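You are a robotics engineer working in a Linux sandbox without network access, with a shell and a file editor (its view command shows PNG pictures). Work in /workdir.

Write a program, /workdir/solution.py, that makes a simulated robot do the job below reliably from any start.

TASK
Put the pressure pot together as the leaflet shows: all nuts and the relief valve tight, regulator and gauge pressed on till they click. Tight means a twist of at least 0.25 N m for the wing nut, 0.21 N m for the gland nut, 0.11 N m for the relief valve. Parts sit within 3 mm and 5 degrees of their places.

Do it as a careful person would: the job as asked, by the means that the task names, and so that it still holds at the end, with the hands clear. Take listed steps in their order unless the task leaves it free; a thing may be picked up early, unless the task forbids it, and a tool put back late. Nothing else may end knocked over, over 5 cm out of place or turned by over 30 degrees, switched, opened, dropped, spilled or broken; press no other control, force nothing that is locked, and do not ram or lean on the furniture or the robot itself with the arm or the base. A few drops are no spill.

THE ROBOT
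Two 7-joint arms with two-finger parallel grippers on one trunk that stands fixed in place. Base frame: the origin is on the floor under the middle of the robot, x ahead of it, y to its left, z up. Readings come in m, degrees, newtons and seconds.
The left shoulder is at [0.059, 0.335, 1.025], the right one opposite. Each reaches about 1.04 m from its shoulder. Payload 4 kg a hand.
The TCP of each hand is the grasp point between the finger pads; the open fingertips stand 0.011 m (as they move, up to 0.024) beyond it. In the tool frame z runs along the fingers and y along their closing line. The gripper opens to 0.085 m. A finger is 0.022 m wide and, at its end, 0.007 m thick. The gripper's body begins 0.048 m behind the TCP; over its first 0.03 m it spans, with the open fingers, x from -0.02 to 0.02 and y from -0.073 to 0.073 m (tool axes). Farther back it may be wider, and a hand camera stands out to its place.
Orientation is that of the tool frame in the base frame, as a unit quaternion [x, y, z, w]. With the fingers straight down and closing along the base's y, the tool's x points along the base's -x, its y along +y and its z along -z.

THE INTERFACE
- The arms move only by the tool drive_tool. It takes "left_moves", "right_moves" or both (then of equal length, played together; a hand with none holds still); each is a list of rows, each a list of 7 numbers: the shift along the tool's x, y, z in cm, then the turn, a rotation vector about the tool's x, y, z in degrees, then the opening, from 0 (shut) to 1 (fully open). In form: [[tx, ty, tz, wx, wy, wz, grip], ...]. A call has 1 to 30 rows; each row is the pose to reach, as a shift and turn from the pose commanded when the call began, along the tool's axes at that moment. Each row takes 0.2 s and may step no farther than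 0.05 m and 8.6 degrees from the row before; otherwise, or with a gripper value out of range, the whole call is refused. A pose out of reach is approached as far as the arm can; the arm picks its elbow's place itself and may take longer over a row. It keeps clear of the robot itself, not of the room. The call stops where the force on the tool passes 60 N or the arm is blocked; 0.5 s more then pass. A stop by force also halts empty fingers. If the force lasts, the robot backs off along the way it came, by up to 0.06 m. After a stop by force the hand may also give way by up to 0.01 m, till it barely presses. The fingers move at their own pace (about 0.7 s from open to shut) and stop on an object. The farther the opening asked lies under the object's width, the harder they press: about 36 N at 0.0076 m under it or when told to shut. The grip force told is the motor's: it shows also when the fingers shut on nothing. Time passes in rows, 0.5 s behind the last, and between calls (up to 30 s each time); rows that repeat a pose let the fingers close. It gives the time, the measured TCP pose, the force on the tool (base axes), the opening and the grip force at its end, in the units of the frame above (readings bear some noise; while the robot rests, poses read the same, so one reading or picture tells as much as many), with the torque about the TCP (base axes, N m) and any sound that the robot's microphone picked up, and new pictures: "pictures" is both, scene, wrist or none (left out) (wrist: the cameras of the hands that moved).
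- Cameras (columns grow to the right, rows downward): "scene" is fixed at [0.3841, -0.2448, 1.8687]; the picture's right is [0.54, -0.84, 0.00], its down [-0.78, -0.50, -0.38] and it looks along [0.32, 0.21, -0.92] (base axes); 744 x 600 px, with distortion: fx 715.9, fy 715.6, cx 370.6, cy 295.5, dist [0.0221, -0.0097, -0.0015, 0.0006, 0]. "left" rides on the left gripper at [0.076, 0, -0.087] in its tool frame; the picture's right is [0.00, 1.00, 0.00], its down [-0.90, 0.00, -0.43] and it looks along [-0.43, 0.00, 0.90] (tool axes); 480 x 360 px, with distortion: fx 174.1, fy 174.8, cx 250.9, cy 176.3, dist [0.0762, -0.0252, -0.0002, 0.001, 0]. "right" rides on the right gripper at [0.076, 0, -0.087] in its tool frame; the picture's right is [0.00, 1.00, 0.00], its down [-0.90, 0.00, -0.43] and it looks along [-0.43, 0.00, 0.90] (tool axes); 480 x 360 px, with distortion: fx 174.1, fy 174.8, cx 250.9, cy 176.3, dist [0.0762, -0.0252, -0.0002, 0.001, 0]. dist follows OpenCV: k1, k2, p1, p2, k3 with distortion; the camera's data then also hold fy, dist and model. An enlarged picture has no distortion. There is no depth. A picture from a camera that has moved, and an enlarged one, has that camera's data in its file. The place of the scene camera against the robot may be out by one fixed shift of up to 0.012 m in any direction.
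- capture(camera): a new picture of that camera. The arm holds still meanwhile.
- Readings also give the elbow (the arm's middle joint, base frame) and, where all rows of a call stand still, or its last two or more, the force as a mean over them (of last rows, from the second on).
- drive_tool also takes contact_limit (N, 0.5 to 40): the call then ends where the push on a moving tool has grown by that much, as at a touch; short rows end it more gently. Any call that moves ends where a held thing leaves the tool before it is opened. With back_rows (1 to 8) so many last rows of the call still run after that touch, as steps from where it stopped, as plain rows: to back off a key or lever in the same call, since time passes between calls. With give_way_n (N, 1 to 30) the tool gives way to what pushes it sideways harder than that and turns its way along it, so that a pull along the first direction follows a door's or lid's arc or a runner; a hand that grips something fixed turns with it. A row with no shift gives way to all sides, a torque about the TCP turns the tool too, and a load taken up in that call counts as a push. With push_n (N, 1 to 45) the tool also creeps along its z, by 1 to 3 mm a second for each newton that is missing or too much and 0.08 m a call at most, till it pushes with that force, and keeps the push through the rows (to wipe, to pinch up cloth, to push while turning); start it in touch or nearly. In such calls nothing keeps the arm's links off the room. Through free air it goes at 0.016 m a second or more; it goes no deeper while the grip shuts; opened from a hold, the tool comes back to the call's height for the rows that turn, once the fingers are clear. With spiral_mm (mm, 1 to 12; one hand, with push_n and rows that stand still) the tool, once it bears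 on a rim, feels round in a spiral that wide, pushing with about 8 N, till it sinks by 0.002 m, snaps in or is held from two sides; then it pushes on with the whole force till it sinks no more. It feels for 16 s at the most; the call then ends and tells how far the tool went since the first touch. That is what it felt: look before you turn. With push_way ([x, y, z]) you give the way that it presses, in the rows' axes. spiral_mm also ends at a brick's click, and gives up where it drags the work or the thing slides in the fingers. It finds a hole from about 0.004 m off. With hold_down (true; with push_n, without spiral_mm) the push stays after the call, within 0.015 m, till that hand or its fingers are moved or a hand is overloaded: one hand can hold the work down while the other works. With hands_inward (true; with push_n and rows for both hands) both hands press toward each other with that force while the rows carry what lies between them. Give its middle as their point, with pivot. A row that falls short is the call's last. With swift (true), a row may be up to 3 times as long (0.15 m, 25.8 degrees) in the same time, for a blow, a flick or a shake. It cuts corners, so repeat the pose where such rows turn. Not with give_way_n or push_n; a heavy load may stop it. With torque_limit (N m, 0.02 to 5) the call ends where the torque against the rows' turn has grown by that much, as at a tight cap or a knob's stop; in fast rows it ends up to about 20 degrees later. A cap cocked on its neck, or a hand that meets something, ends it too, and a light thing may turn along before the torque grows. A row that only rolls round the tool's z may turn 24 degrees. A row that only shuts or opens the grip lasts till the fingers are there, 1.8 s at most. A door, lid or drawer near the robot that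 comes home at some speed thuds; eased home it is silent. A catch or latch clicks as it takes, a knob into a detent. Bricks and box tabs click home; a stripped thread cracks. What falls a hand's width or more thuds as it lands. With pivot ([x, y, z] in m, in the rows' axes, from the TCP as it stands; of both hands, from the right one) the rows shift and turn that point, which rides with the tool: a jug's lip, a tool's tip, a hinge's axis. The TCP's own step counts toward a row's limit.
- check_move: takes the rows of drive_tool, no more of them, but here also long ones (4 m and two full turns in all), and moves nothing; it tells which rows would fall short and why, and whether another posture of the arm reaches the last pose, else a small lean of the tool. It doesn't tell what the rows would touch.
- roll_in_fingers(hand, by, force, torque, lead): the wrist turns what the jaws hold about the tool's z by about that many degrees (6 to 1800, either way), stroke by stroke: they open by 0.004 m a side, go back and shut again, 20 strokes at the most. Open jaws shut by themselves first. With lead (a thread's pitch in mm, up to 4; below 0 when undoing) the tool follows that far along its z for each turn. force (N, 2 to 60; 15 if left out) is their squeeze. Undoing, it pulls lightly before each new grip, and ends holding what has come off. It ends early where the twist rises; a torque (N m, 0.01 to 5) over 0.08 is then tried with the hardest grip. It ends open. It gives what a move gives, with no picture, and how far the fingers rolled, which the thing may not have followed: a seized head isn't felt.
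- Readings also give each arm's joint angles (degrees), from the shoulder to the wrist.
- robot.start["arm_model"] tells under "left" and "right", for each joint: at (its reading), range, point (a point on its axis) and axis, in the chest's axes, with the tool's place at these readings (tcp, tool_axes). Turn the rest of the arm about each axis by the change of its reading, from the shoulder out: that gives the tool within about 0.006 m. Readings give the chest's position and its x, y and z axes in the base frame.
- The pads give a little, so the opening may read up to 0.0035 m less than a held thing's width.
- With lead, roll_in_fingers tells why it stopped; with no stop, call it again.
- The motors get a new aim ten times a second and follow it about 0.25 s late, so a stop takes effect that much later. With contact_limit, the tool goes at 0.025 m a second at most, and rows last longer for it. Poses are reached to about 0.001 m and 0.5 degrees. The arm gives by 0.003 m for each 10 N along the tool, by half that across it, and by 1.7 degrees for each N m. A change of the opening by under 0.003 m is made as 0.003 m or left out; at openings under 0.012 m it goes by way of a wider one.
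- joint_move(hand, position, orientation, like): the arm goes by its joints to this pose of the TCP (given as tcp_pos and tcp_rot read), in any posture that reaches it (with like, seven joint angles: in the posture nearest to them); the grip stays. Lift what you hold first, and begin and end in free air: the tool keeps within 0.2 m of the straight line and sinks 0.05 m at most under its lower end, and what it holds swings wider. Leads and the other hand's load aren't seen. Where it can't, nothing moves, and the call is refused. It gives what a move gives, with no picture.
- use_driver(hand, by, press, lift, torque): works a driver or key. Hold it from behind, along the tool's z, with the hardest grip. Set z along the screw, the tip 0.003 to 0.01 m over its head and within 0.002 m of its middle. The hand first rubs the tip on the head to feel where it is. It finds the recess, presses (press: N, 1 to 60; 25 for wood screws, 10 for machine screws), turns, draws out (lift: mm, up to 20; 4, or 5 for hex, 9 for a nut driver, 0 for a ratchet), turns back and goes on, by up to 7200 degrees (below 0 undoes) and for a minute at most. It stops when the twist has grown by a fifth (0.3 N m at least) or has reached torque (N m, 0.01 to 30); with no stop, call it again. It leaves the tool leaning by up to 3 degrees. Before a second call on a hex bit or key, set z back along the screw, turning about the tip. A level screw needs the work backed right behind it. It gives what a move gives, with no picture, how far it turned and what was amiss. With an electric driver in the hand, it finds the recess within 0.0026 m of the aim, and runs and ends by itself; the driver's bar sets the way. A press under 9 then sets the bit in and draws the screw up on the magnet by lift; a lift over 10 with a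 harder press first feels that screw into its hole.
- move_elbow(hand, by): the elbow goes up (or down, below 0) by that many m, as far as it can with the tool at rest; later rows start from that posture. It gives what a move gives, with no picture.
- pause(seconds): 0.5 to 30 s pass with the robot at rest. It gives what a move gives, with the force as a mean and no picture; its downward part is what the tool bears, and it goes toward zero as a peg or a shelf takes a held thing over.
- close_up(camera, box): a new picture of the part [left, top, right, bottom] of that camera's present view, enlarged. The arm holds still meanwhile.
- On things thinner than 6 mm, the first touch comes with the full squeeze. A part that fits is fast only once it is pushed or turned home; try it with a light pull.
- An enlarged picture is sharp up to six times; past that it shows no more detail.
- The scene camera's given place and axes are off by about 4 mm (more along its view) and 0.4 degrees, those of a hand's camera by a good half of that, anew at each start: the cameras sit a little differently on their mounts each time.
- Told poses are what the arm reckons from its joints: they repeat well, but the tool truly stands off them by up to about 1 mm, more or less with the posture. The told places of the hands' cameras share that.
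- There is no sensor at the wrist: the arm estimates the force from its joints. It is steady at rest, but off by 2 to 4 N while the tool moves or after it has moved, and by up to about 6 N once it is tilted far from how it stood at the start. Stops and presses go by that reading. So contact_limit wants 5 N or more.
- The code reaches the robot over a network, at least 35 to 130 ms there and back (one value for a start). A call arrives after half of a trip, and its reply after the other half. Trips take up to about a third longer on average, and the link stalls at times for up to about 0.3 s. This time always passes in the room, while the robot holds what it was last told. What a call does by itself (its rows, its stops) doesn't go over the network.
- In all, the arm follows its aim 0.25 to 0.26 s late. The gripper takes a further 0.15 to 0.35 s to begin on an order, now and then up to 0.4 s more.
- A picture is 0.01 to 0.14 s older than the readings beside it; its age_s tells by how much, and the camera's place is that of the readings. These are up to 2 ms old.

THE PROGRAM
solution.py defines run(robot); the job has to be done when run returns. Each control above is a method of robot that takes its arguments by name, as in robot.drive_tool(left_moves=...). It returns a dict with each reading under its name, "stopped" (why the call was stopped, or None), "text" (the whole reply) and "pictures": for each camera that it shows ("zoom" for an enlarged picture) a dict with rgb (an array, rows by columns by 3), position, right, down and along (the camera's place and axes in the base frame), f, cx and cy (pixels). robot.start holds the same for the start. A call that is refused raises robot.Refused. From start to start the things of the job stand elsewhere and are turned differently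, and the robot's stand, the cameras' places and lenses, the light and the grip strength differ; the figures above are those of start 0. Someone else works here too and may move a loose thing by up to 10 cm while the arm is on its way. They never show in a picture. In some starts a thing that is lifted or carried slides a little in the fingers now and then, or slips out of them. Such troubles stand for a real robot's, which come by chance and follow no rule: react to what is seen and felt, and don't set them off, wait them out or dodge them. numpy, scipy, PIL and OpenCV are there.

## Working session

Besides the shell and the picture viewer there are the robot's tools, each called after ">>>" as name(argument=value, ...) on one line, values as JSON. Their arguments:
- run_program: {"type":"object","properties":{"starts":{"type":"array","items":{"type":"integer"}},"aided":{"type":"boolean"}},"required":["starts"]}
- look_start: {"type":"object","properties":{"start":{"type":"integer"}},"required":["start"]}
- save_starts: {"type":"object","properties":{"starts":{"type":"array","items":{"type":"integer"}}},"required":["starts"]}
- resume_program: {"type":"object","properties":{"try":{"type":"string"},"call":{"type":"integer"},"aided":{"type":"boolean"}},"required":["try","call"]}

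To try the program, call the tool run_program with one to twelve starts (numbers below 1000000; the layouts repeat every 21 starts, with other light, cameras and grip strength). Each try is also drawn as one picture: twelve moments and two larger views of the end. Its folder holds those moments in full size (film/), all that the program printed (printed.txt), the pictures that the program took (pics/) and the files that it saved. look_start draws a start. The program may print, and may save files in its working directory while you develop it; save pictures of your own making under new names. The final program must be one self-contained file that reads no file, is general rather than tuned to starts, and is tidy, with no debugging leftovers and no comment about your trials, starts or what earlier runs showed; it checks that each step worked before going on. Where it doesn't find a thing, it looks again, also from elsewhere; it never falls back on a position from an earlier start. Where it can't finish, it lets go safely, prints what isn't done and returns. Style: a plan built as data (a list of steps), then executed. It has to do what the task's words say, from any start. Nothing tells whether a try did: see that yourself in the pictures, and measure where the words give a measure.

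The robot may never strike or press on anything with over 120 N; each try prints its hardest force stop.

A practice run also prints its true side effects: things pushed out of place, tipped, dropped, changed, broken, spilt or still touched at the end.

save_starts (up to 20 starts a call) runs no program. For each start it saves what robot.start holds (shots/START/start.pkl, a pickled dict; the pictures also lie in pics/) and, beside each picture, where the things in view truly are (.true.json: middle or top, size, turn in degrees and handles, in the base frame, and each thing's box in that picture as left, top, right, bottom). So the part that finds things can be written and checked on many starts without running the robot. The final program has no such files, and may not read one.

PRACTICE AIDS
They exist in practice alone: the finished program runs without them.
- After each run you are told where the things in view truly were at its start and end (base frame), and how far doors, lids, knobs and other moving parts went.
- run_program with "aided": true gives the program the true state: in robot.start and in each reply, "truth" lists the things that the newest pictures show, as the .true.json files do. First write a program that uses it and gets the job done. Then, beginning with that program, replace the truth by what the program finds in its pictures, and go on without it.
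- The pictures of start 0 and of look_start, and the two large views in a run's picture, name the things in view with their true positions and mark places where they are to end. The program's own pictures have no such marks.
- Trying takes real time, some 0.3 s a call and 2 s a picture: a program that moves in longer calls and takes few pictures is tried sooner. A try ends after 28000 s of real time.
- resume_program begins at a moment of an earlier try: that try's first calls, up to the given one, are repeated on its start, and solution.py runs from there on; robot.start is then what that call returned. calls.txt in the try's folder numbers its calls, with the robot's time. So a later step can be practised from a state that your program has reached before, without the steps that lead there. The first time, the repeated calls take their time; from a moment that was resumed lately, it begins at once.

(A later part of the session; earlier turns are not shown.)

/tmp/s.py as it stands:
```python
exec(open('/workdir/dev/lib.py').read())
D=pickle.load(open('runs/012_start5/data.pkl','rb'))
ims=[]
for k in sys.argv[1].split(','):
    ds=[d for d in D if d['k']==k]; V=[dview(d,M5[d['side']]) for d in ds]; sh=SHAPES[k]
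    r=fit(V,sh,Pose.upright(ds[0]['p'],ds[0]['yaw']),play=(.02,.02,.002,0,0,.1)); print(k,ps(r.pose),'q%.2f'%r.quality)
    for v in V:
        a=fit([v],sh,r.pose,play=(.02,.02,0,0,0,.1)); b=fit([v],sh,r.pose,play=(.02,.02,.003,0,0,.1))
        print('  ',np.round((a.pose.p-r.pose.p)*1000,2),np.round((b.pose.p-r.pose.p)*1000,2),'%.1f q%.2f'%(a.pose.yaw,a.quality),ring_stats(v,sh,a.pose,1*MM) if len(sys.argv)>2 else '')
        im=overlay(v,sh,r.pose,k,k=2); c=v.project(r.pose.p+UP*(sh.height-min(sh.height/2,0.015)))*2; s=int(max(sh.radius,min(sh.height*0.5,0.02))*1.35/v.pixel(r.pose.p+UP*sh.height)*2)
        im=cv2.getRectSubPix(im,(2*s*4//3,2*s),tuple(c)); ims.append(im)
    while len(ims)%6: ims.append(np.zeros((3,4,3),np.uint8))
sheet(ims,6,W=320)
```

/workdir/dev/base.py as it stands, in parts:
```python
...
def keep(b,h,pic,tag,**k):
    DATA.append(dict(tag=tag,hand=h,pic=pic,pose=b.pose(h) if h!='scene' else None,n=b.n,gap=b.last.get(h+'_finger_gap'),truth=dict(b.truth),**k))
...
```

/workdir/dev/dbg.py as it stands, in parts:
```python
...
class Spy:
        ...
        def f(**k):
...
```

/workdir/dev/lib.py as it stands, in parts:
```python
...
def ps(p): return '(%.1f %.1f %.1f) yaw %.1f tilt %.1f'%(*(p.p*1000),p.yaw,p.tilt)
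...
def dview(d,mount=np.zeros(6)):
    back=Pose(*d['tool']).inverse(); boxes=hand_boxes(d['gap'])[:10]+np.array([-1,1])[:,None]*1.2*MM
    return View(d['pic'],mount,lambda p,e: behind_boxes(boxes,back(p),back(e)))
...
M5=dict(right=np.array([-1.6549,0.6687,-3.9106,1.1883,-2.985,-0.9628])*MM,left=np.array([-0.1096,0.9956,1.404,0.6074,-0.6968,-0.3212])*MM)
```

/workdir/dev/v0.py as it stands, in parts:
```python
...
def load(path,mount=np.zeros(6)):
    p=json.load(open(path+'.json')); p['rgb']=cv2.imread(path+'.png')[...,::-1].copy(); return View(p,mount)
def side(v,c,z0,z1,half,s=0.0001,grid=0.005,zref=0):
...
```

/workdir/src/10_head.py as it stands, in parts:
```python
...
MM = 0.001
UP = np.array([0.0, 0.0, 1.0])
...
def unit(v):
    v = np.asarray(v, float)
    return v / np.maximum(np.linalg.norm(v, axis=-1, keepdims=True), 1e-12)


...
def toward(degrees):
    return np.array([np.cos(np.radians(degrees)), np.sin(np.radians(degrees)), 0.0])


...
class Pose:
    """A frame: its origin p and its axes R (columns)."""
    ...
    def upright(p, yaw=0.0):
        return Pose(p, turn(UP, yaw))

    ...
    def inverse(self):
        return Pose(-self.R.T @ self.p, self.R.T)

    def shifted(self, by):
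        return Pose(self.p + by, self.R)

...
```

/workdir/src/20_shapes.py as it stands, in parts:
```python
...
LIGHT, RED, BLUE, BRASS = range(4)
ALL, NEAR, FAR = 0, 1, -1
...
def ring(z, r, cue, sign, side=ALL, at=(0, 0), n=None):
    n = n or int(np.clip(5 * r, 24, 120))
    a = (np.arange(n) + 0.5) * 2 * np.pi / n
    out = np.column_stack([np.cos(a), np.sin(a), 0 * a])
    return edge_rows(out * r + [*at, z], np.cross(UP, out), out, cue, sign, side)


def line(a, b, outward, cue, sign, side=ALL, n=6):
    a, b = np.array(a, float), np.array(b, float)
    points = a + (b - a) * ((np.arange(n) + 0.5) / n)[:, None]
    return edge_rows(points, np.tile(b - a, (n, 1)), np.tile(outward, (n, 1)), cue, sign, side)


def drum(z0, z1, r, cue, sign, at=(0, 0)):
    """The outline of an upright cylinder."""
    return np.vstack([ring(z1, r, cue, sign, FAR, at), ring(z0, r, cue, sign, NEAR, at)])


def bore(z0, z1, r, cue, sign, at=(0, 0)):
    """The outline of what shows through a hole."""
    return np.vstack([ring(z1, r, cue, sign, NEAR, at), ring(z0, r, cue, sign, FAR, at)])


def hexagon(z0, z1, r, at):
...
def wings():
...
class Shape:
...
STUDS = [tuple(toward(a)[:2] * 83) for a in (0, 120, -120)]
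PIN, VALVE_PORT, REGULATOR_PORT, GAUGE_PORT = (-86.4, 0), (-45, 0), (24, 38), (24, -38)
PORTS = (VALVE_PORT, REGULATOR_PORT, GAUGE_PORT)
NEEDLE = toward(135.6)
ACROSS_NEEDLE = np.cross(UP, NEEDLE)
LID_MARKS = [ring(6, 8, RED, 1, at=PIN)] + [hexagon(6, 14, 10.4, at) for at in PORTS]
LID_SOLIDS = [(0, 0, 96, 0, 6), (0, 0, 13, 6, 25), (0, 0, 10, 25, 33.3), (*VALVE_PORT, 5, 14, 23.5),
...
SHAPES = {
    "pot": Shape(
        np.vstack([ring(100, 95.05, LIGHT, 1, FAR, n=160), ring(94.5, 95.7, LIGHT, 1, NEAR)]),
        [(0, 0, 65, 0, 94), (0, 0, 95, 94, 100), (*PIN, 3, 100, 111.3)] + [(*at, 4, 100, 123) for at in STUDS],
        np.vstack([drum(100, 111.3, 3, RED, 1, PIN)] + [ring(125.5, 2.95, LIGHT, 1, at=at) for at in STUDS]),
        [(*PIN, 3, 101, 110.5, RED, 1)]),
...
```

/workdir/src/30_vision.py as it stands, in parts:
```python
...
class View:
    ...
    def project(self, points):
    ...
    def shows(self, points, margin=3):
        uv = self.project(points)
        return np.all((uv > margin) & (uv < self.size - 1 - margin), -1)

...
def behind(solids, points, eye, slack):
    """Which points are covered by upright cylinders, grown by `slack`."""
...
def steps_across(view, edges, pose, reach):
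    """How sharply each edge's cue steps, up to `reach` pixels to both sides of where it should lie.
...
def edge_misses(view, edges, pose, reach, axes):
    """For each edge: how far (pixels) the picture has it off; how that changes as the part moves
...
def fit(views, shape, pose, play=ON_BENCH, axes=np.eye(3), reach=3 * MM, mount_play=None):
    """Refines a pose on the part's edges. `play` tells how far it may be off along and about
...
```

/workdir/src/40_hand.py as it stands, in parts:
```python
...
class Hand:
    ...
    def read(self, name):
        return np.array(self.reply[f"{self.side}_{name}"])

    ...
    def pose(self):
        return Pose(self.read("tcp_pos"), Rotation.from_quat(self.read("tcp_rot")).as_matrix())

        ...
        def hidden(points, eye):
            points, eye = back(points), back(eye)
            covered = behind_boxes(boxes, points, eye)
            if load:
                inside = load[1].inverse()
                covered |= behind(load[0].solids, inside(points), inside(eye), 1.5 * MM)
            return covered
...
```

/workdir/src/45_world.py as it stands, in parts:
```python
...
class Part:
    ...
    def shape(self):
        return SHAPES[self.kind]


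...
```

View /tmp/a.png

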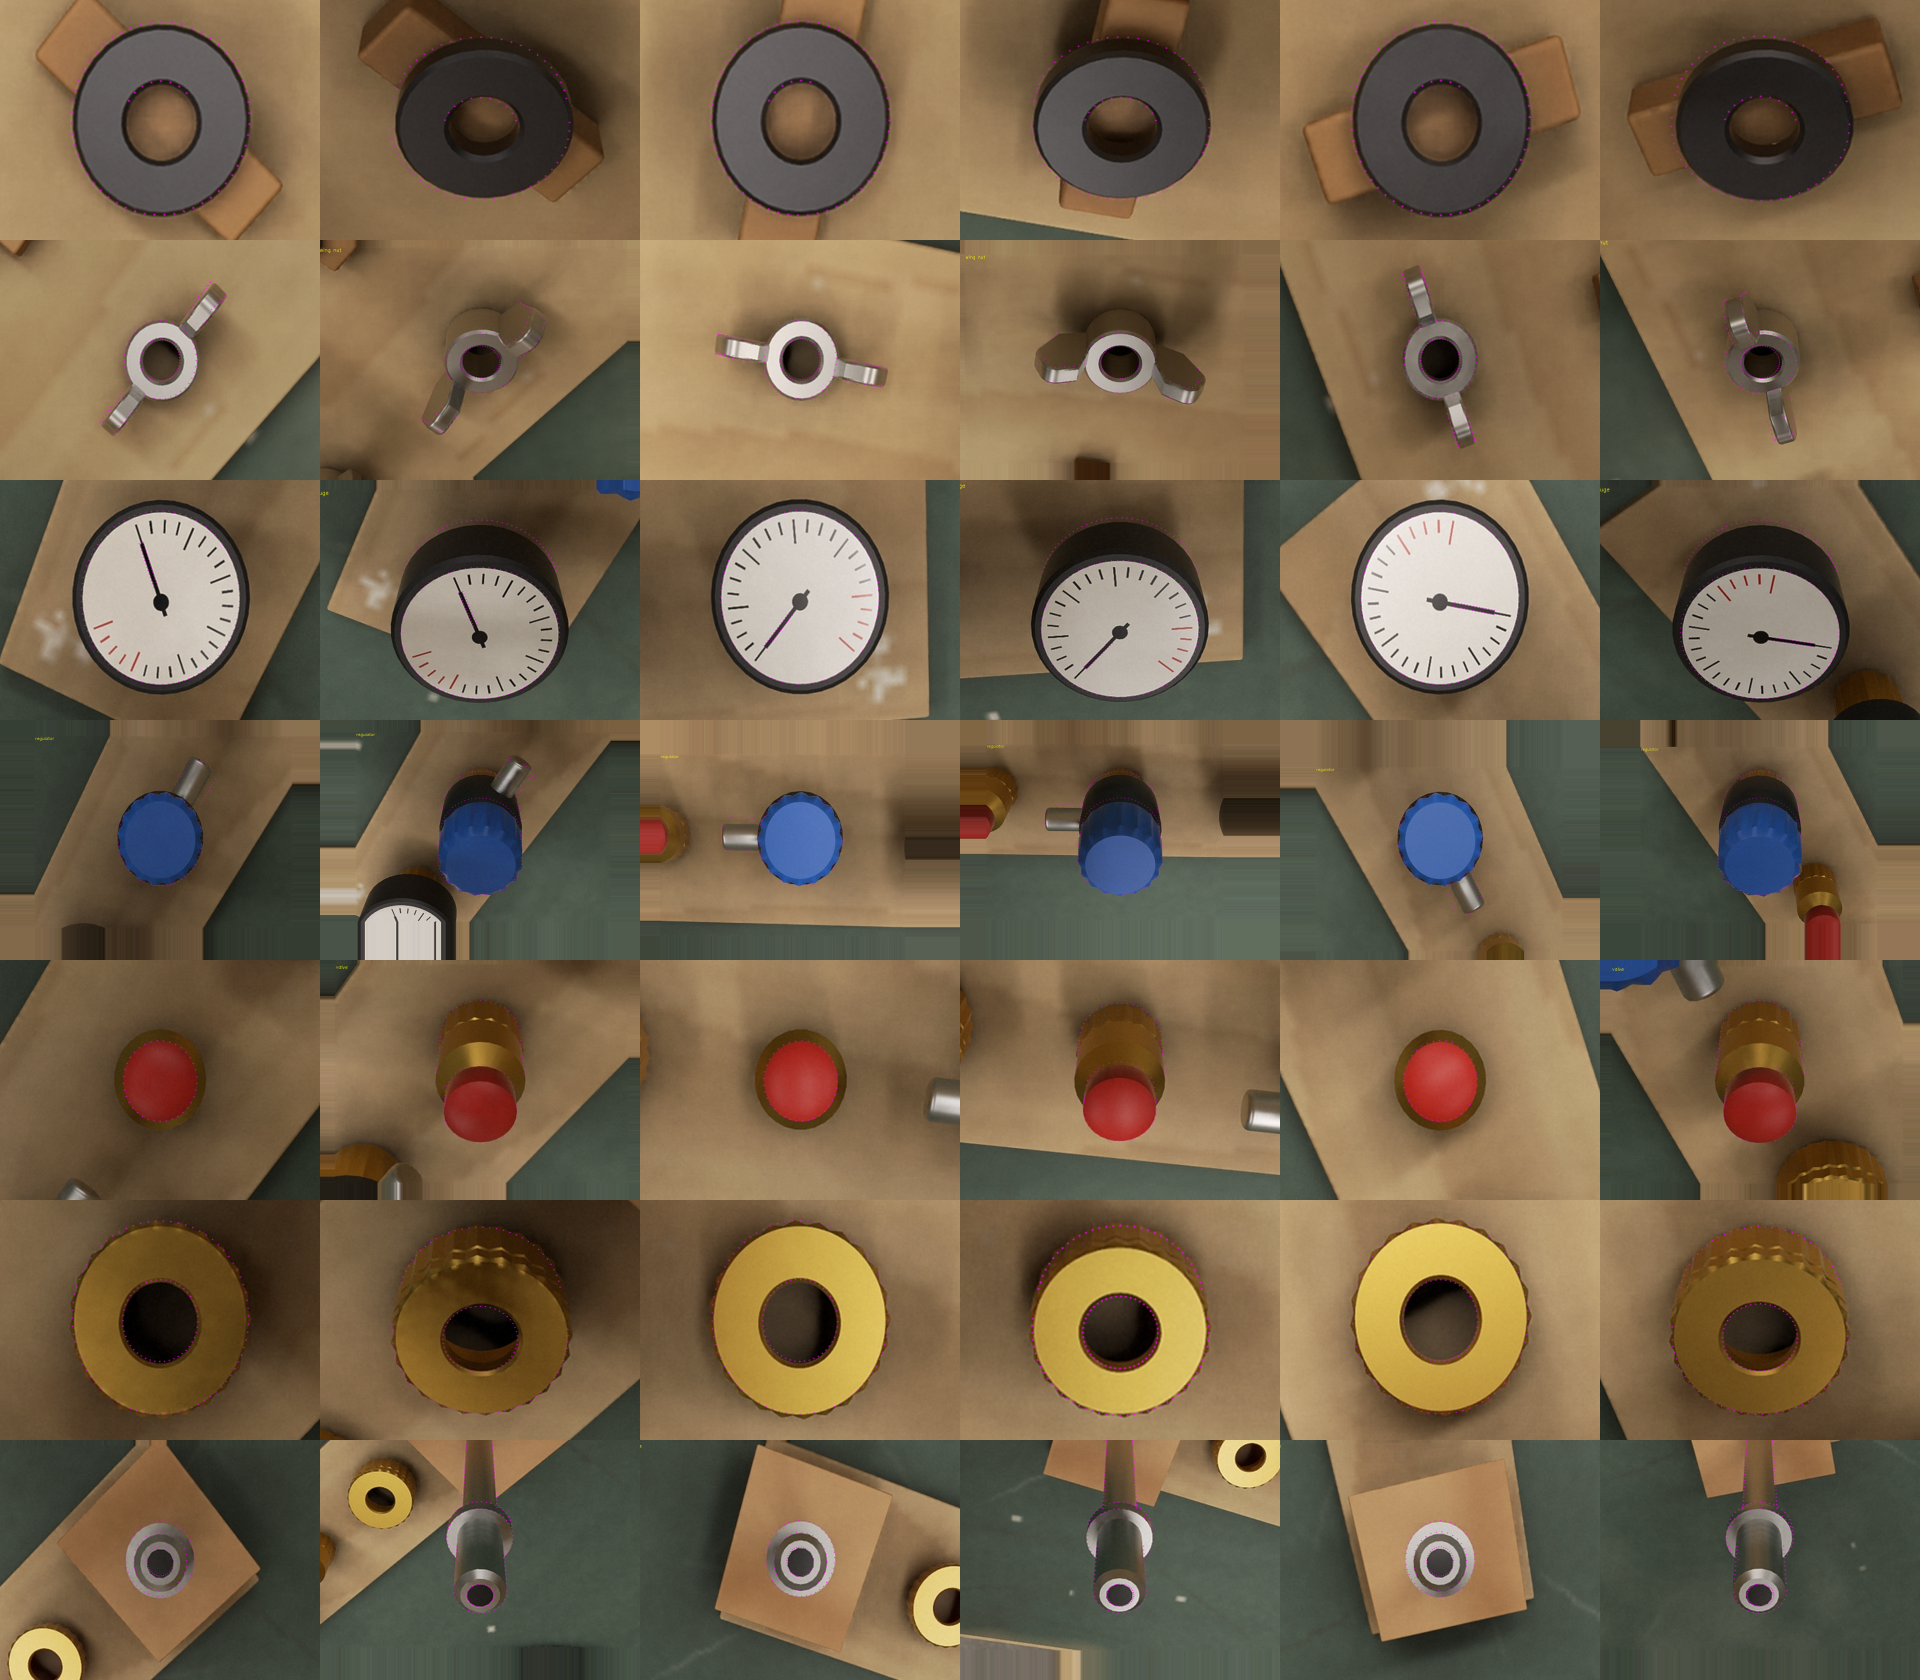

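```bash
cd /workdir && cat >> dev/lib.py <<'E'
def refine(V,rings,solids,pose,zsig=0.7,rsig=0.7,show=True):
    """rings: list of (z,r,cue,sign,side[,at]); refine z,r with per-view shifts"""
    nR=len(rings); nV=len(V); x=np.zeros(2*nR+2+2*nV); x0=x.copy(); sig=np.r_[np.tile([zsig,rsig],nR),5,5,np.full(2*nV,0.25)]
    ns=[int(np.clip(6*r[1],36,160)) for r in rings]
    def edges(x): return np.vstack([ring(r[0]+x[2*i],r[1]+x[2*i+1],*r[2:],n=ns[i]) for i,r in enumerate(rings)])
    idx=np.repeat(np.arange(nR),ns)
    def vp(x,j): return pose.shifted(np.r_[x[2*nR:2*nR+2]+x[2*nR+2+2*j:2*nR+4+2*j],0]*MM)
    for reach in (1.0,0.7,0.5,0.3,0.25):
        E=edges(x); found=[]
        for j,v in enumerate(V):
            p=vp(x,j); eye=p.inverse()(v.eye); fac=np.sum(unit(eye-E[:,:3])*E[:,6:9],1); keep=(E[:,11]==ALL)|(E[:,11]*fac>0)
            P=p(E[:,:3]); keep&=~behind(solids,E[:,:3],eye,-1.0*MM)&v.shows(P)
            if v.hidden: keep&=~v.hidden(P,v.eye)
            if keep.sum()<3: continue
            miss,sl,clear,pix=edge_misses(v,E[keep],p,reach*MM,np.eye(3)); uv,n,_,_=steps_across(v,E[keep],p,2)
            found.append((j,keep,uv+n*miss[:,None],n,clear,pix))
        def res(x):
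            E=edges(x); return np.concatenate([np.sum((V[j].project(vp(x,j)(E[keep,:3]))-uv)*n,1)*pix/MM*np.sqrt(clear) for j,keep,uv,n,clear,pix in found])
        x=least_squares(lambda y:np.r_[res(y)/max(0.1,0.3*reach)*0.5,(y-x0)/sig],x,loss='soft_l1',f_scale=0.5,max_nfev=6).x
    r=res(x); ii=np.concatenate([idx[f[1]] for f in found]); cl=np.concatenate([f[4] for f in found])
    for i,g in enumerate(rings):
        m=ii==i
        if m.any(): print('   ',g,'-> z%.2f r%.2f  mad %.2f clear %.2f n%d'%(g[0]+x[2*i],g[1]+x[2*i+1],1.48*np.median(abs(r[m])),cl[m].mean(),m.sum()))
    print('    pos',(pose.p*1000)[:2]+x[2*nR:2*nR+2],'shifts',np.round(x[2*nR+2:],2))
E
cat > /tmp/s2.py <<'E'
exec(open('/workdir/dev/lib.py').read())
D=pickle.load(open('runs/012_start5/data.pkl','rb'))
R={'washer':[(3.4,11,LIGHT,-1,FAR),(0.6,11,LIGHT,-1,NEAR),(3.4,4.5,LIGHT,1,NEAR)],
'wing nut':[(10.3,4.3,LIGHT,-1,ALL),(11,5.0,LIGHT,-1,ALL),(11,7.8,LIGHT,0,ALL)],
'gauge':[(37,18.1,LIGHT,1,ALL),(17.5,20.3,LIGHT,-1,NEAR),(35.5,20.5,LIGHT,-1,FAR)],
'regulator':[(56,13,BLUE,1,FAR),(39,13.6,BLUE,1,NEAR),(17,14.8,LIGHT,-1,NEAR),(58,11.3,LIGHT,1,ALL)],
'valve':[(34,7.5,RED,1,FAR),(27.5,7.3,RED,1,NEAR),(0.5,10,BRASS,1,NEAR),(22,10,BRASS,1,FAR)],
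'gland nut':[(14.8,6.5,LIGHT,-1,ALL),(15.5,7.2,LIGHT,-1,ALL),(15.5,14.5,LIGHT,0,ALL),(14.8,15.2,BRASS,1,FAR),(0.5,15.2,BRASS,1,NEAR)],
'tube':[(152,3,LIGHT,-1,ALL),(152,4.5,LIGHT,1,ALL),(150.5,6,LIGHT,0,FAR),(126,8.8,LIGHT,0,FAR),(122.3,8.8,LIGHT,0,NEAR),(126.3,8.5,LIGHT,0,NEAR)]}
for k in R:
    ds=[d for d in D if d['k']==k]; V=[dview(d,M5[d['side']]) for d in ds]; sh=SHAPES[k]
    r=fit(V,sh,Pose.upright(ds[0]['p'],ds[0]['yaw']),play=(.02,.02,0,0,0,.1)); print(k,ps(r.pose))
    refine(V,R[k],sh.solids,r.pose)
E
python3 /tmp/s2.py
```

```text
washer (576.1 -263.1 756.0) yaw -0.0 tilt 0.0
    (3.4, 11, 0, -1, -1) -> z3.79 r10.95  mad 0.02 clear 0.99 n306
    (0.6, 11, 0, -1, 1) -> z0.68 r10.85  mad 0.05 clear 0.85 n90
    (3.4, 4.5, 0, 1, 1) -> z3.83 r4.36  mad 0.02 clear 0.98 n86
    pos [ 576.1144 -262.9131] shifts [ 0.24 -0.23  0.3   0.26 -0.12 -0.19  0.03 -0.29 -0.06  0.2  -0.45  0.23]
wing nut (631.0 -266.8 748.0) yaw -3.9 tilt 0.0
    (10.3, 4.3, 0, -1, 0) -> z10.80 r4.31  mad 0.05 clear 0.97 n216
    (11, 5.0, 0, -1, 0) -> z10.81 r4.31  mad 0.05 clear 0.97 n216
    (11, 7.8, 0, 0, 0) -> z11.56 r7.90  mad 0.03 clear 0.88 n271
    pos [ 631.0893 -266.729 ] shifts [ 0.4  -0.04  0.05  0.38 -0.02 -0.37  0.04 -0.02 -0.06 -0.05 -0.65  0.2 ]
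gauge (604.5 208.0 748.0) yaw -8.3 tilt 0.0
    (37, 18.1, 0, 1, 0) -> z37.93 r17.97  mad 0.03 clear 1.00 n648
    (17.5, 20.3, 0, -1, 1) -> z20.64 r20.41  mad 0.03 clear 0.99 n149
    (35.5, 20.5, 0, -1, -1) -> z36.63 r20.39  mad 0.03 clear 0.99 n585
    pos [604.4611 207.9701] shifts [ 0.22 -0.12 -0.13 -0.05 -0.06  0.01  0.11  0.04  0.07 -0.02 -0.21  0.17]
regulator (612.8 267.3 748.0) yaw -11.3 tilt 0.0
    (56, 13, 2, 1, -1) -> z56.07 r13.21  mad 0.21 clear 0.88 n366
    (39, 13.6, 2, 1, 1) -> z41.05 r13.93  mad 0.07 clear 0.93 n108
    (17, 14.8, 0, -1, 1) -> z19.29 r14.87  mad 0.05 clear 0.90 n116
    (58, 11.3, 0, 1, 0) -> z58.40 r11.00  mad 0.03 clear 0.79 n402
    pos [612.8671 267.3978] shifts [-0.07  0.05  0.09  0.03 -0.05 -0.07 -0.04 -0.11 -0.02  0.02  0.15  0.06]
valve (621.1 321.7 748.0) yaw -8.0 tilt 0.0
    (34, 7.5, 1, 1, -1) -> z34.34 r7.54  mad 0.05 clear 0.99 n207
    (27.5, 7.3, 1, 1, 1) -> z27.09 r6.71  mad 0.11 clear 0.83 n61
    (0.5, 10, 3, 1, 1) -> z1.23 r10.00  mad 0.19 clear 0.94 n84
    (22, 10, 3, 1, -1) -> z22.57 r9.92  mad 0.03 clear 0.95 n230
    pos [621.07   321.7821] shifts [ 0.01 -0.14  0.02  0.03 -0.13 -0.18 -0.27  0.04  0.1   0.12  0.14  0.05]
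gland nut (628.5 373.2 748.0) yaw -8.0 tilt 0.0
    (14.8, 6.5, 0, -1, 0) -> z14.73 r6.51  mad 0.16 clear 0.95 n234
    (15.5, 7.2, 0, -1, 0) -> z15.82 r7.15  mad 0.02 clear 0.93 n258
    (15.5, 14.5, 0, 0, 0) -> z15.77 r14.93  mad 0.02 clear 0.97 n522
    (14.8, 15.2, 3, 1, -1) -> z15.66 r15.31  mad 0.08 clear 0.97 n428
    (0.5, 15.2, 3, 1, 1) -> z1.14 r15.57  mad 0.20 clear 0.88 n118
    pos [628.5023 373.2959] shifts [ 0.16 -0.4   0.25 -0.01 -0.54  0.04 -0.08  0.05 -0.17 -0.05  0.1   0.15]
tube (637.4 435.5 748.0) yaw 0.0 tilt 0.0
    (152, 3, 0, -1, 0) -> z152.66 r2.93  mad 0.03 clear 1.00 n216
    (152, 4.5, 0, 1, 0) -> z152.61 r4.49  mad 0.02 clear 0.94 n216
    (150.5, 6, 0, 0, -1) -> z150.61 r5.96  mad 0.05 clear 0.93 n162
    (126, 8.8, 0, 0, -1) -> z126.74 r8.78  mad 0.04 clear 0.89 n207
    (122.3, 8.8, 0, 0, 1) -> z122.22 r8.61  mad 0.08 clear 0.82 n73
    (126.3, 8.5, 0, 0, 1) -> z126.63 r8.81  mad 0.02 clear 0.98 n69
    pos [637.3893 435.5835] shifts [ 0.21 -0.32 -0.09 -0.05 -0.22 -0.11 -0.23  0.21  0.09  0.33  0.25  0.02]
```

```bash
cd /workdir && cat >> dev/lib.py <<'E'
def topview(v,pose,z,half,k=8):
    g=np.arange(-half,half,1/k); X,Y=np.meshgrid(g,-g)
    uv=v.project(pose(np.stack([X,Y,0*X+z],-1)*MM)).astype(np.float32); im=cv2.remap(np.ascontiguousarray(v.rgb[...,::-1]),uv[...,0],uv[...,1],cv2.INTER_CUBIC)
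    for m in np.arange(-(half//5)*5,half,5): im[int((m+half)*k),::5]=(255,0,255) if m else (0,255,255); im[::5,int((m+half)*k)]=(255,0,255) if m else (0,255,255)
    return im
E
cat > /tmp/s2.py <<'E'
exec(open('/workdir/dev/lib.py').read())
D=pickle.load(open('runs/012_start5/data.pkl','rb'))
ds=[d for d in D if d['k']=='regulator']; V=[dview(d,M5[d['side']]) for d in ds]
p=Pose.upright((0.61287,0.2674,0.7485),-8)
ims=[topview(v,p,28.5,35,7) for v in V]
cv2.imwrite('/tmp/a.png',np.vstack([np.hstack(ims[0::2]),np.hstack(ims[1::2])]))
E
python3 /tmp/s2.py
```

```text
(no output)
```

View /tmp/a.png

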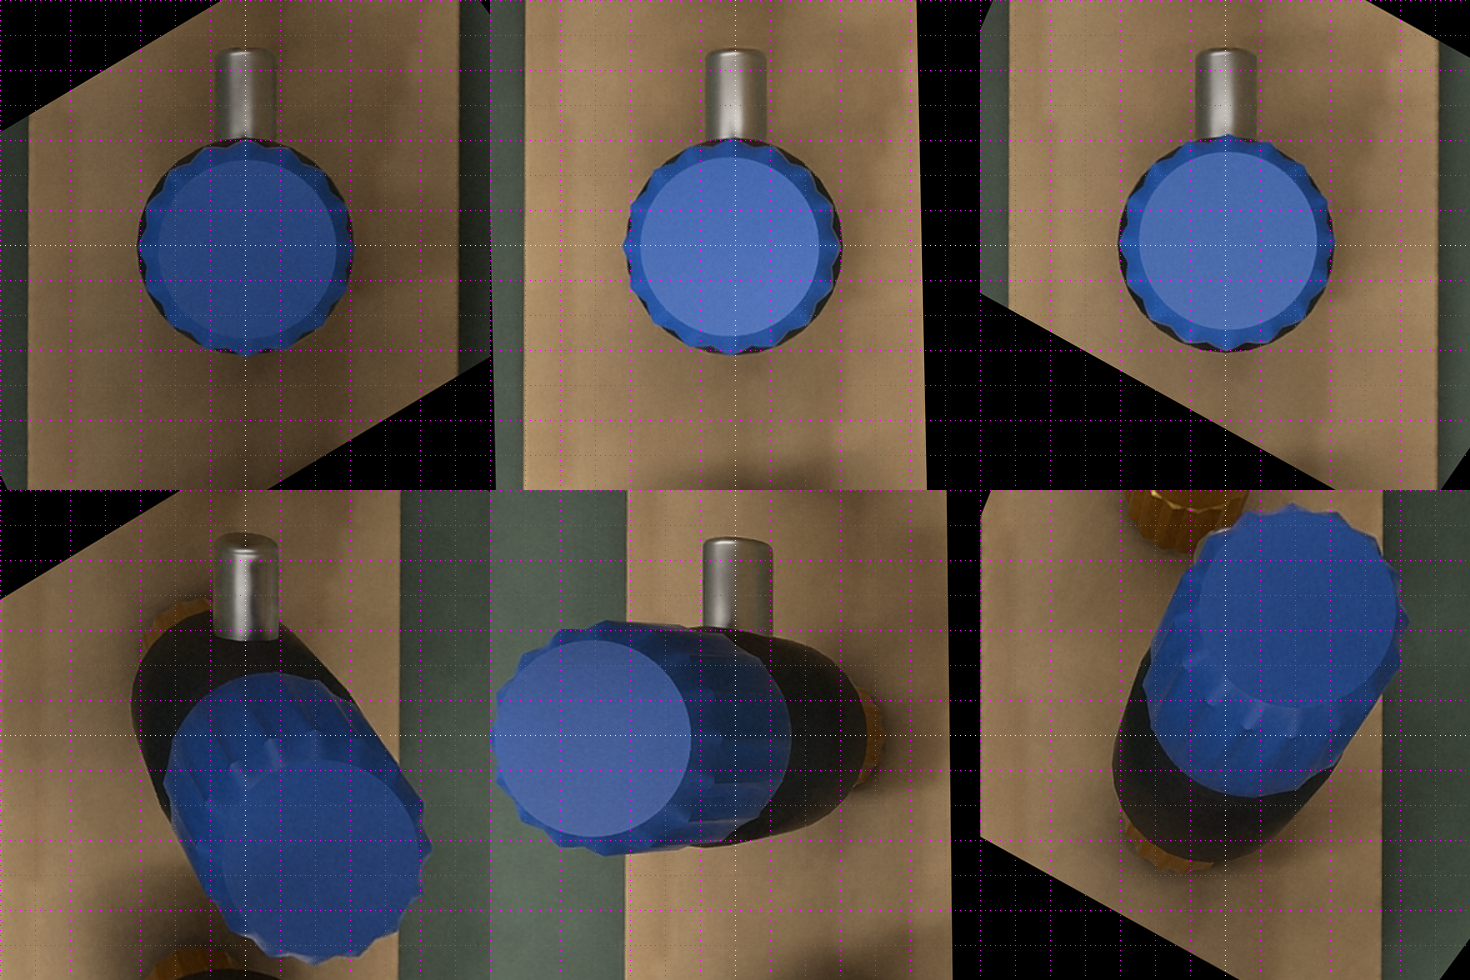

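```bash
cd /workdir && python3 - <<'E'
s=open('src/20_shapes.py').read()
a=s.index('LID_MARKS =')
s=s[:a]+'''STUD_TIPS = [ring(125.5, 2.95, LIGHT, 1, at=at) for at in STUDS]
LID_RIM = np.vstack([ring(6, 95.2, LIGHT, 1, FAR, n=160), ring(0.5, 95.7, LIGHT, 1, NEAR)])
LID_MARKS = np.vstack([ring(6, 8, RED, 1, at=PIN)] + [hexagon(6, 14, 10.4, at) for at in PORTS])
LID_SOLIDS = [(0, 0, 95.2, 0, 6), (0, 0, 13, 6, 25), (0, 0, 10, 25, 33.3), (*VALVE_PORT, 5, 14, 23.5),
              (*REGULATOR_PORT, 5.7, 14, 27), (*GAUGE_PORT, 4, 14, 27)] + [(*at, 9, 6, 14) for at in PORTS]
POT_SOLIDS = [(0, 0, 65, 0, 94), (0, 0, 95, 94, 100), (*PIN, 3, 100, 111.3)] + [(*at, 4, 100, 123) for at in STUDS]
LID_SEAT = 104


def raised(edges, z):
    return edges + np.eye(edges.shape[1])[2] * z * MM


SHAPES = {
    "pot": Shape(
        np.vstack([ring(100, 95.05, LIGHT, 1, FAR, n=160), ring(94.5, 95.7, LIGHT, 1, NEAR)]), POT_SOLIDS,
        np.vstack([drum(100, 111.3, 3, RED, 1, PIN)] + STUD_TIPS), [(*PIN, 3, 101, 110.5, RED, 1)]),
    "liner": Shape(
        np.vstack([ring(95, 61.1, LIGHT, 1, FAR), ring(95, 59.2, LIGHT, -1), ring(95, 61.1, LIGHT, 0, NEAR)]),
        [(0, 0, 60.5, 0, 95)]),
    "gasket": Shape(
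        np.vstack([drum(0.3, 3.7, 76.3, RED, 1), bore(0.3, 3.7, 66, RED, -1)]),
        [(*(toward(a)[:2] * 71), 5, 0, 4) for a in range(0, 360, 10)]),
    "lid": Shape(
        LID_RIM, LID_SOLIDS, np.vstack([LID_MARKS] + [ring(6, 4.5, LIGHT, -1, at=at) for at in STUDS])),
    "closed pot": Shape(
        raised(ring(6, 95.2, LIGHT, 1, FAR, n=160), LID_SEAT),
        POT_SOLIDS + [(x, y, r, z0 + LID_SEAT, z1 + LID_SEAT) for x, y, r, z0, z1 in LID_SOLIDS],
        np.vstack([raised(LID_MARKS, LID_SEAT)] + STUD_TIPS)),
    "washer": Shape(
        np.vstack([drum(0.3, 3.4, 10.93, LIGHT, -1), ring(3.4, 4.38, LIGHT, 1, NEAR)]), [(0, 0, 11, 0, 4)]),
    "wing nut": Shape(
        np.vstack([ring(10.3, 4.31, LIGHT, -1, n=48), ring(11, 7.9, LIGHT, 0)]),
        [(0, 0, 8.5, 0, 10.4)] + [(0, y, 2.2, 4, 19) for y in (-17, -14, -11, 11, 14, 17)],
        wings(), period=180.0),
    "tube": Shape(
        np.vstack([ring(152, 2.93, LIGHT, -1, n=36), ring(152, 4.5, LIGHT, 1, n=36), ring(150.1, 5.96, LIGHT, 0, FAR),
                   ring(126.2, 8.8, LIGHT, 0), ring(121.8, 8.6, LIGHT, 0, NEAR)]),
        [(0, 0, 5, 0, 122), (0, 0, 8.8, 122, 126), (0, 0, 6, 126, 150.5), (0, 0, 4.5, 150.5, 152)],
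        flanks=[(0, 0, 6, 130, 149, LIGHT, 0), (0, 0, 5, 3, 115, LIGHT, 0)]),
    "gland nut": Shape(
        np.vstack([ring(15.3, 7.15, LIGHT, -1, n=48), ring(15.3, 14.93, LIGHT, 0),
                   ring(15.1, 15.3, BRASS, 1, FAR), ring(0.6, 15.5, BRASS, 1, NEAR)]), [(0, 0, 15.5, 0, 15.3)]),
    "valve": Shape(
        np.vstack([ring(33.9, 7.54, RED, 1, FAR), ring(26.6, 6.7, RED, 1, NEAR), ring(22, 9.92, BRASS, 1, FAR),
                   ring(0.7, 10, BRASS, 1, NEAR)]),
        [(0, 0, 10, 0, 22), (0, 0, 7.5, 27, 34), (0, 0, 6, 22, 36)],
        flanks=[(0, 0, 10, 2, 21, BRASS, 1), (0, 0, 7.5, 28, 33, RED, 1)]),
    "regulator": Shape(
        np.vstack([ring(58, 11, LIGHT, 1), ring(55.6, 13.2, BLUE, 1, FAR), ring(40.5, 13.9, BLUE, 1, NEAR),
                   ring(18.8, 14.87, LIGHT, -1, NEAR)]),
        [(0, 0, 11, 0, 18), (0, 0, 15, 18, 39), (0, 0, 13.3, 39, 56), (0, 0, 11, 56, 58), (0, 23, 4, 24, 32)],
        np.vstack([line((x, 17, 28), (x, 27, 28), (x, 0, 0), BRASS, -1, n=10) for x in (4.4, -4.4)]
                  + [line((-3, 28, 29), (3, 28, 29), (0, 1, 0), BRASS, -1)]),
        [(0, 0, 14, 42, 54, BLUE, 1), (0, 0, 15, 20, 37, LIGHT, -1)]),
    "gauge": Shape(
        np.vstack([ring(37.3, 17.97, LIGHT, 1), drum(20, 36, 20.4, LIGHT, -1)]),
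        [(0, 0, 11, 0, 19), (0, 0, 20.5, 19, 36)],
        np.vstack([line(NEEDLE * 3 + side * 0.45 + UP * 37.3, NEEDLE * 13 + side * 0.45 + UP * 37.3, side, LIGHT, -1, n=14)
                   for side in (ACROSS_NEEDLE, -ACROSS_NEEDLE)])),
}
'''
s=s.replace("toward(135.6)","toward(135)")
open('src/20_shapes.py','w').write(s)
E
python3 /tmp/s.py "washer,wing nut,gauge,regulator,valve,gland nut,tube"
```

```text
washer (576.1 -263.1 756.5) yaw 0.0 tilt 0.0 q0.73
   [ 0.23 -0.07  0.  ] [ 0.23 -0.07 -0.02] 0.0 q0.99 
   [0.3  0.43 0.  ] [ 0.32  0.41 -0.05] 0.0 q0.88 
   [-0.13 -0.04  0.  ] [-0.13 -0.03  0.05] 0.0 q0.99 
   [ 0.02 -0.14  0.  ] [-0.1  -0.16 -0.19] 0.0 q0.92 
   [-0.07  0.36  0.  ] [-0.07  0.34  0.41] 0.0 q0.99 
   [-0.47  0.39  0.  ] [-0.39  0.6  -0.38] 0.0 q0.96 
wing nut (631.0 -266.8 748.3) yaw -3.8 tilt 0.0 q0.68
   [0.48 0.02 0.  ] [ 0.49  0.   -0.44] -3.9 q0.85 
   [0.19 0.34 0.  ] [0.03 0.54 0.43] -3.3 q0.79 
   [ 0.01 -0.31  0.  ] [ 0.02 -0.31  0.24] -3.8 q0.86 
   [-0.03 -0.    0.  ] [-0.03 -0.   -0.  ] -4.0 q0.84 
   [0.01 0.   0.  ] [ 0.02  0.02 -0.45] -3.8 q0.85 
   [-0.54  0.34  0.  ] [-0.54  0.32  0.04] -3.8 q0.76 
gauge (604.5 208.0 748.6) yaw -8.0 tilt 0.0 q0.92
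   [ 0.21 -0.12  0.  ] [ 0.21 -0.12  0.01] -7.9 q0.99 
   [-0.13 -0.09  0.  ] [-0.17  0.06  0.26] -7.9 q0.98 
   [-0.07  0.01  0.  ] [-0.07  0.01  0.19] -8.0 q0.99 
   [0.06 0.05 0.  ] [0.11 0.04 0.08] -8.1 q0.99 
   [ 0.07 -0.02  0.  ] [ 0.07 -0.01 -0.15] -7.9 q0.99 
   [-0.19  0.2   0.  ] [-0.15  0.23 -0.08] -7.9 q0.98 
regulator (612.9 267.4 748.6) yaw -8.7 tilt 0.0 q0.73
   [-0.08  0.06  0.  ] [-0.08  0.06 -0.18] -8.9 q0.74 
   [0.07 0.08 0.  ] [ 0.12 -0.03 -0.27] -9.2 q0.63 
   [-0.08 -0.05  0.  ] [-0.08 -0.05 -0.05] -8.9 q0.78 
   [ 0.01 -0.1   0.  ] [-0.08 -0.09 -0.16] -8.4 q0.83 
   [-0.02  0.05  0.  ] [-0.02  0.06 -0.68] -9.0 q0.76 
   [0.11 0.08 0.  ] [ 0.22  0.2  -0.36] -9.4 q0.73 
valve (621.1 321.7 748.7) yaw -8.0 tilt 0.0 q0.82
   [ 0.02 -0.1   0.  ] [ 0.02 -0.1  -0.2 ] -8.0 q0.97 
   [-0.03  0.18  0.  ] [ 0.05  0.03 -0.27] -8.0 q0.79 
   [-0.12 -0.13  0.  ] [-0.12 -0.13 -0.04] -8.0 q0.98 
   [-0.14  0.09  0.  ] [-0.35  0.09 -0.35] -8.0 q0.77 
   [0.11 0.17 0.  ] [ 0.11  0.17 -0.01] -8.0 q0.98 
   [ 0.1  -0.01  0.  ] [ 0.27  0.31 -0.53] -8.0 q0.82 
gland nut (628.5 373.3 748.8) yaw -8.0 tilt 0.0 q0.77
   [ 0.19 -0.4   0.  ] [ 0.19 -0.4  -0.2 ] -8.0 q0.94 
   [0.19 0.13 0.  ] [0.17 0.16 0.06] -8.0 q0.85 
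   [-0.51  0.04  0.  ] [-0.51  0.04 -0.25] -8.0 q0.98 
   [0.04 0.05 0.  ] [0.08 0.05 0.15] -8.0 q0.93 
   [-0.15 -0.05  0.  ] [-0.14 -0.04 -0.41] -8.0 q0.97 
   [0.07 0.03 0.  ] [ 0.17  0.24 -0.49] -8.0 q0.84 
tube (637.3 435.6 748.7) yaw -0.0 tilt 0.0 q0.70
   [ 0.28 -0.35  0.  ] [ 0.29 -0.36 -0.55] -0.0 q0.92 
   [-0.07 -0.02  0.  ] [-0.23  0.16  0.38] -0.0 q0.83 
   [-0.14 -0.15  0.  ] [-0.15 -0.16 -0.46] -0.0 q0.95 
   [-0.06  0.16  0.  ] [0.05 0.18 0.18] -0.0 q0.86 
   [0.16 0.29 0.  ] [ 0.17  0.3  -0.31] -0.0 q0.96 
   [ 0.33 -0.11  0.  ] [ 0.34 -0.07 -0.07] -0.0 q0.82 
```

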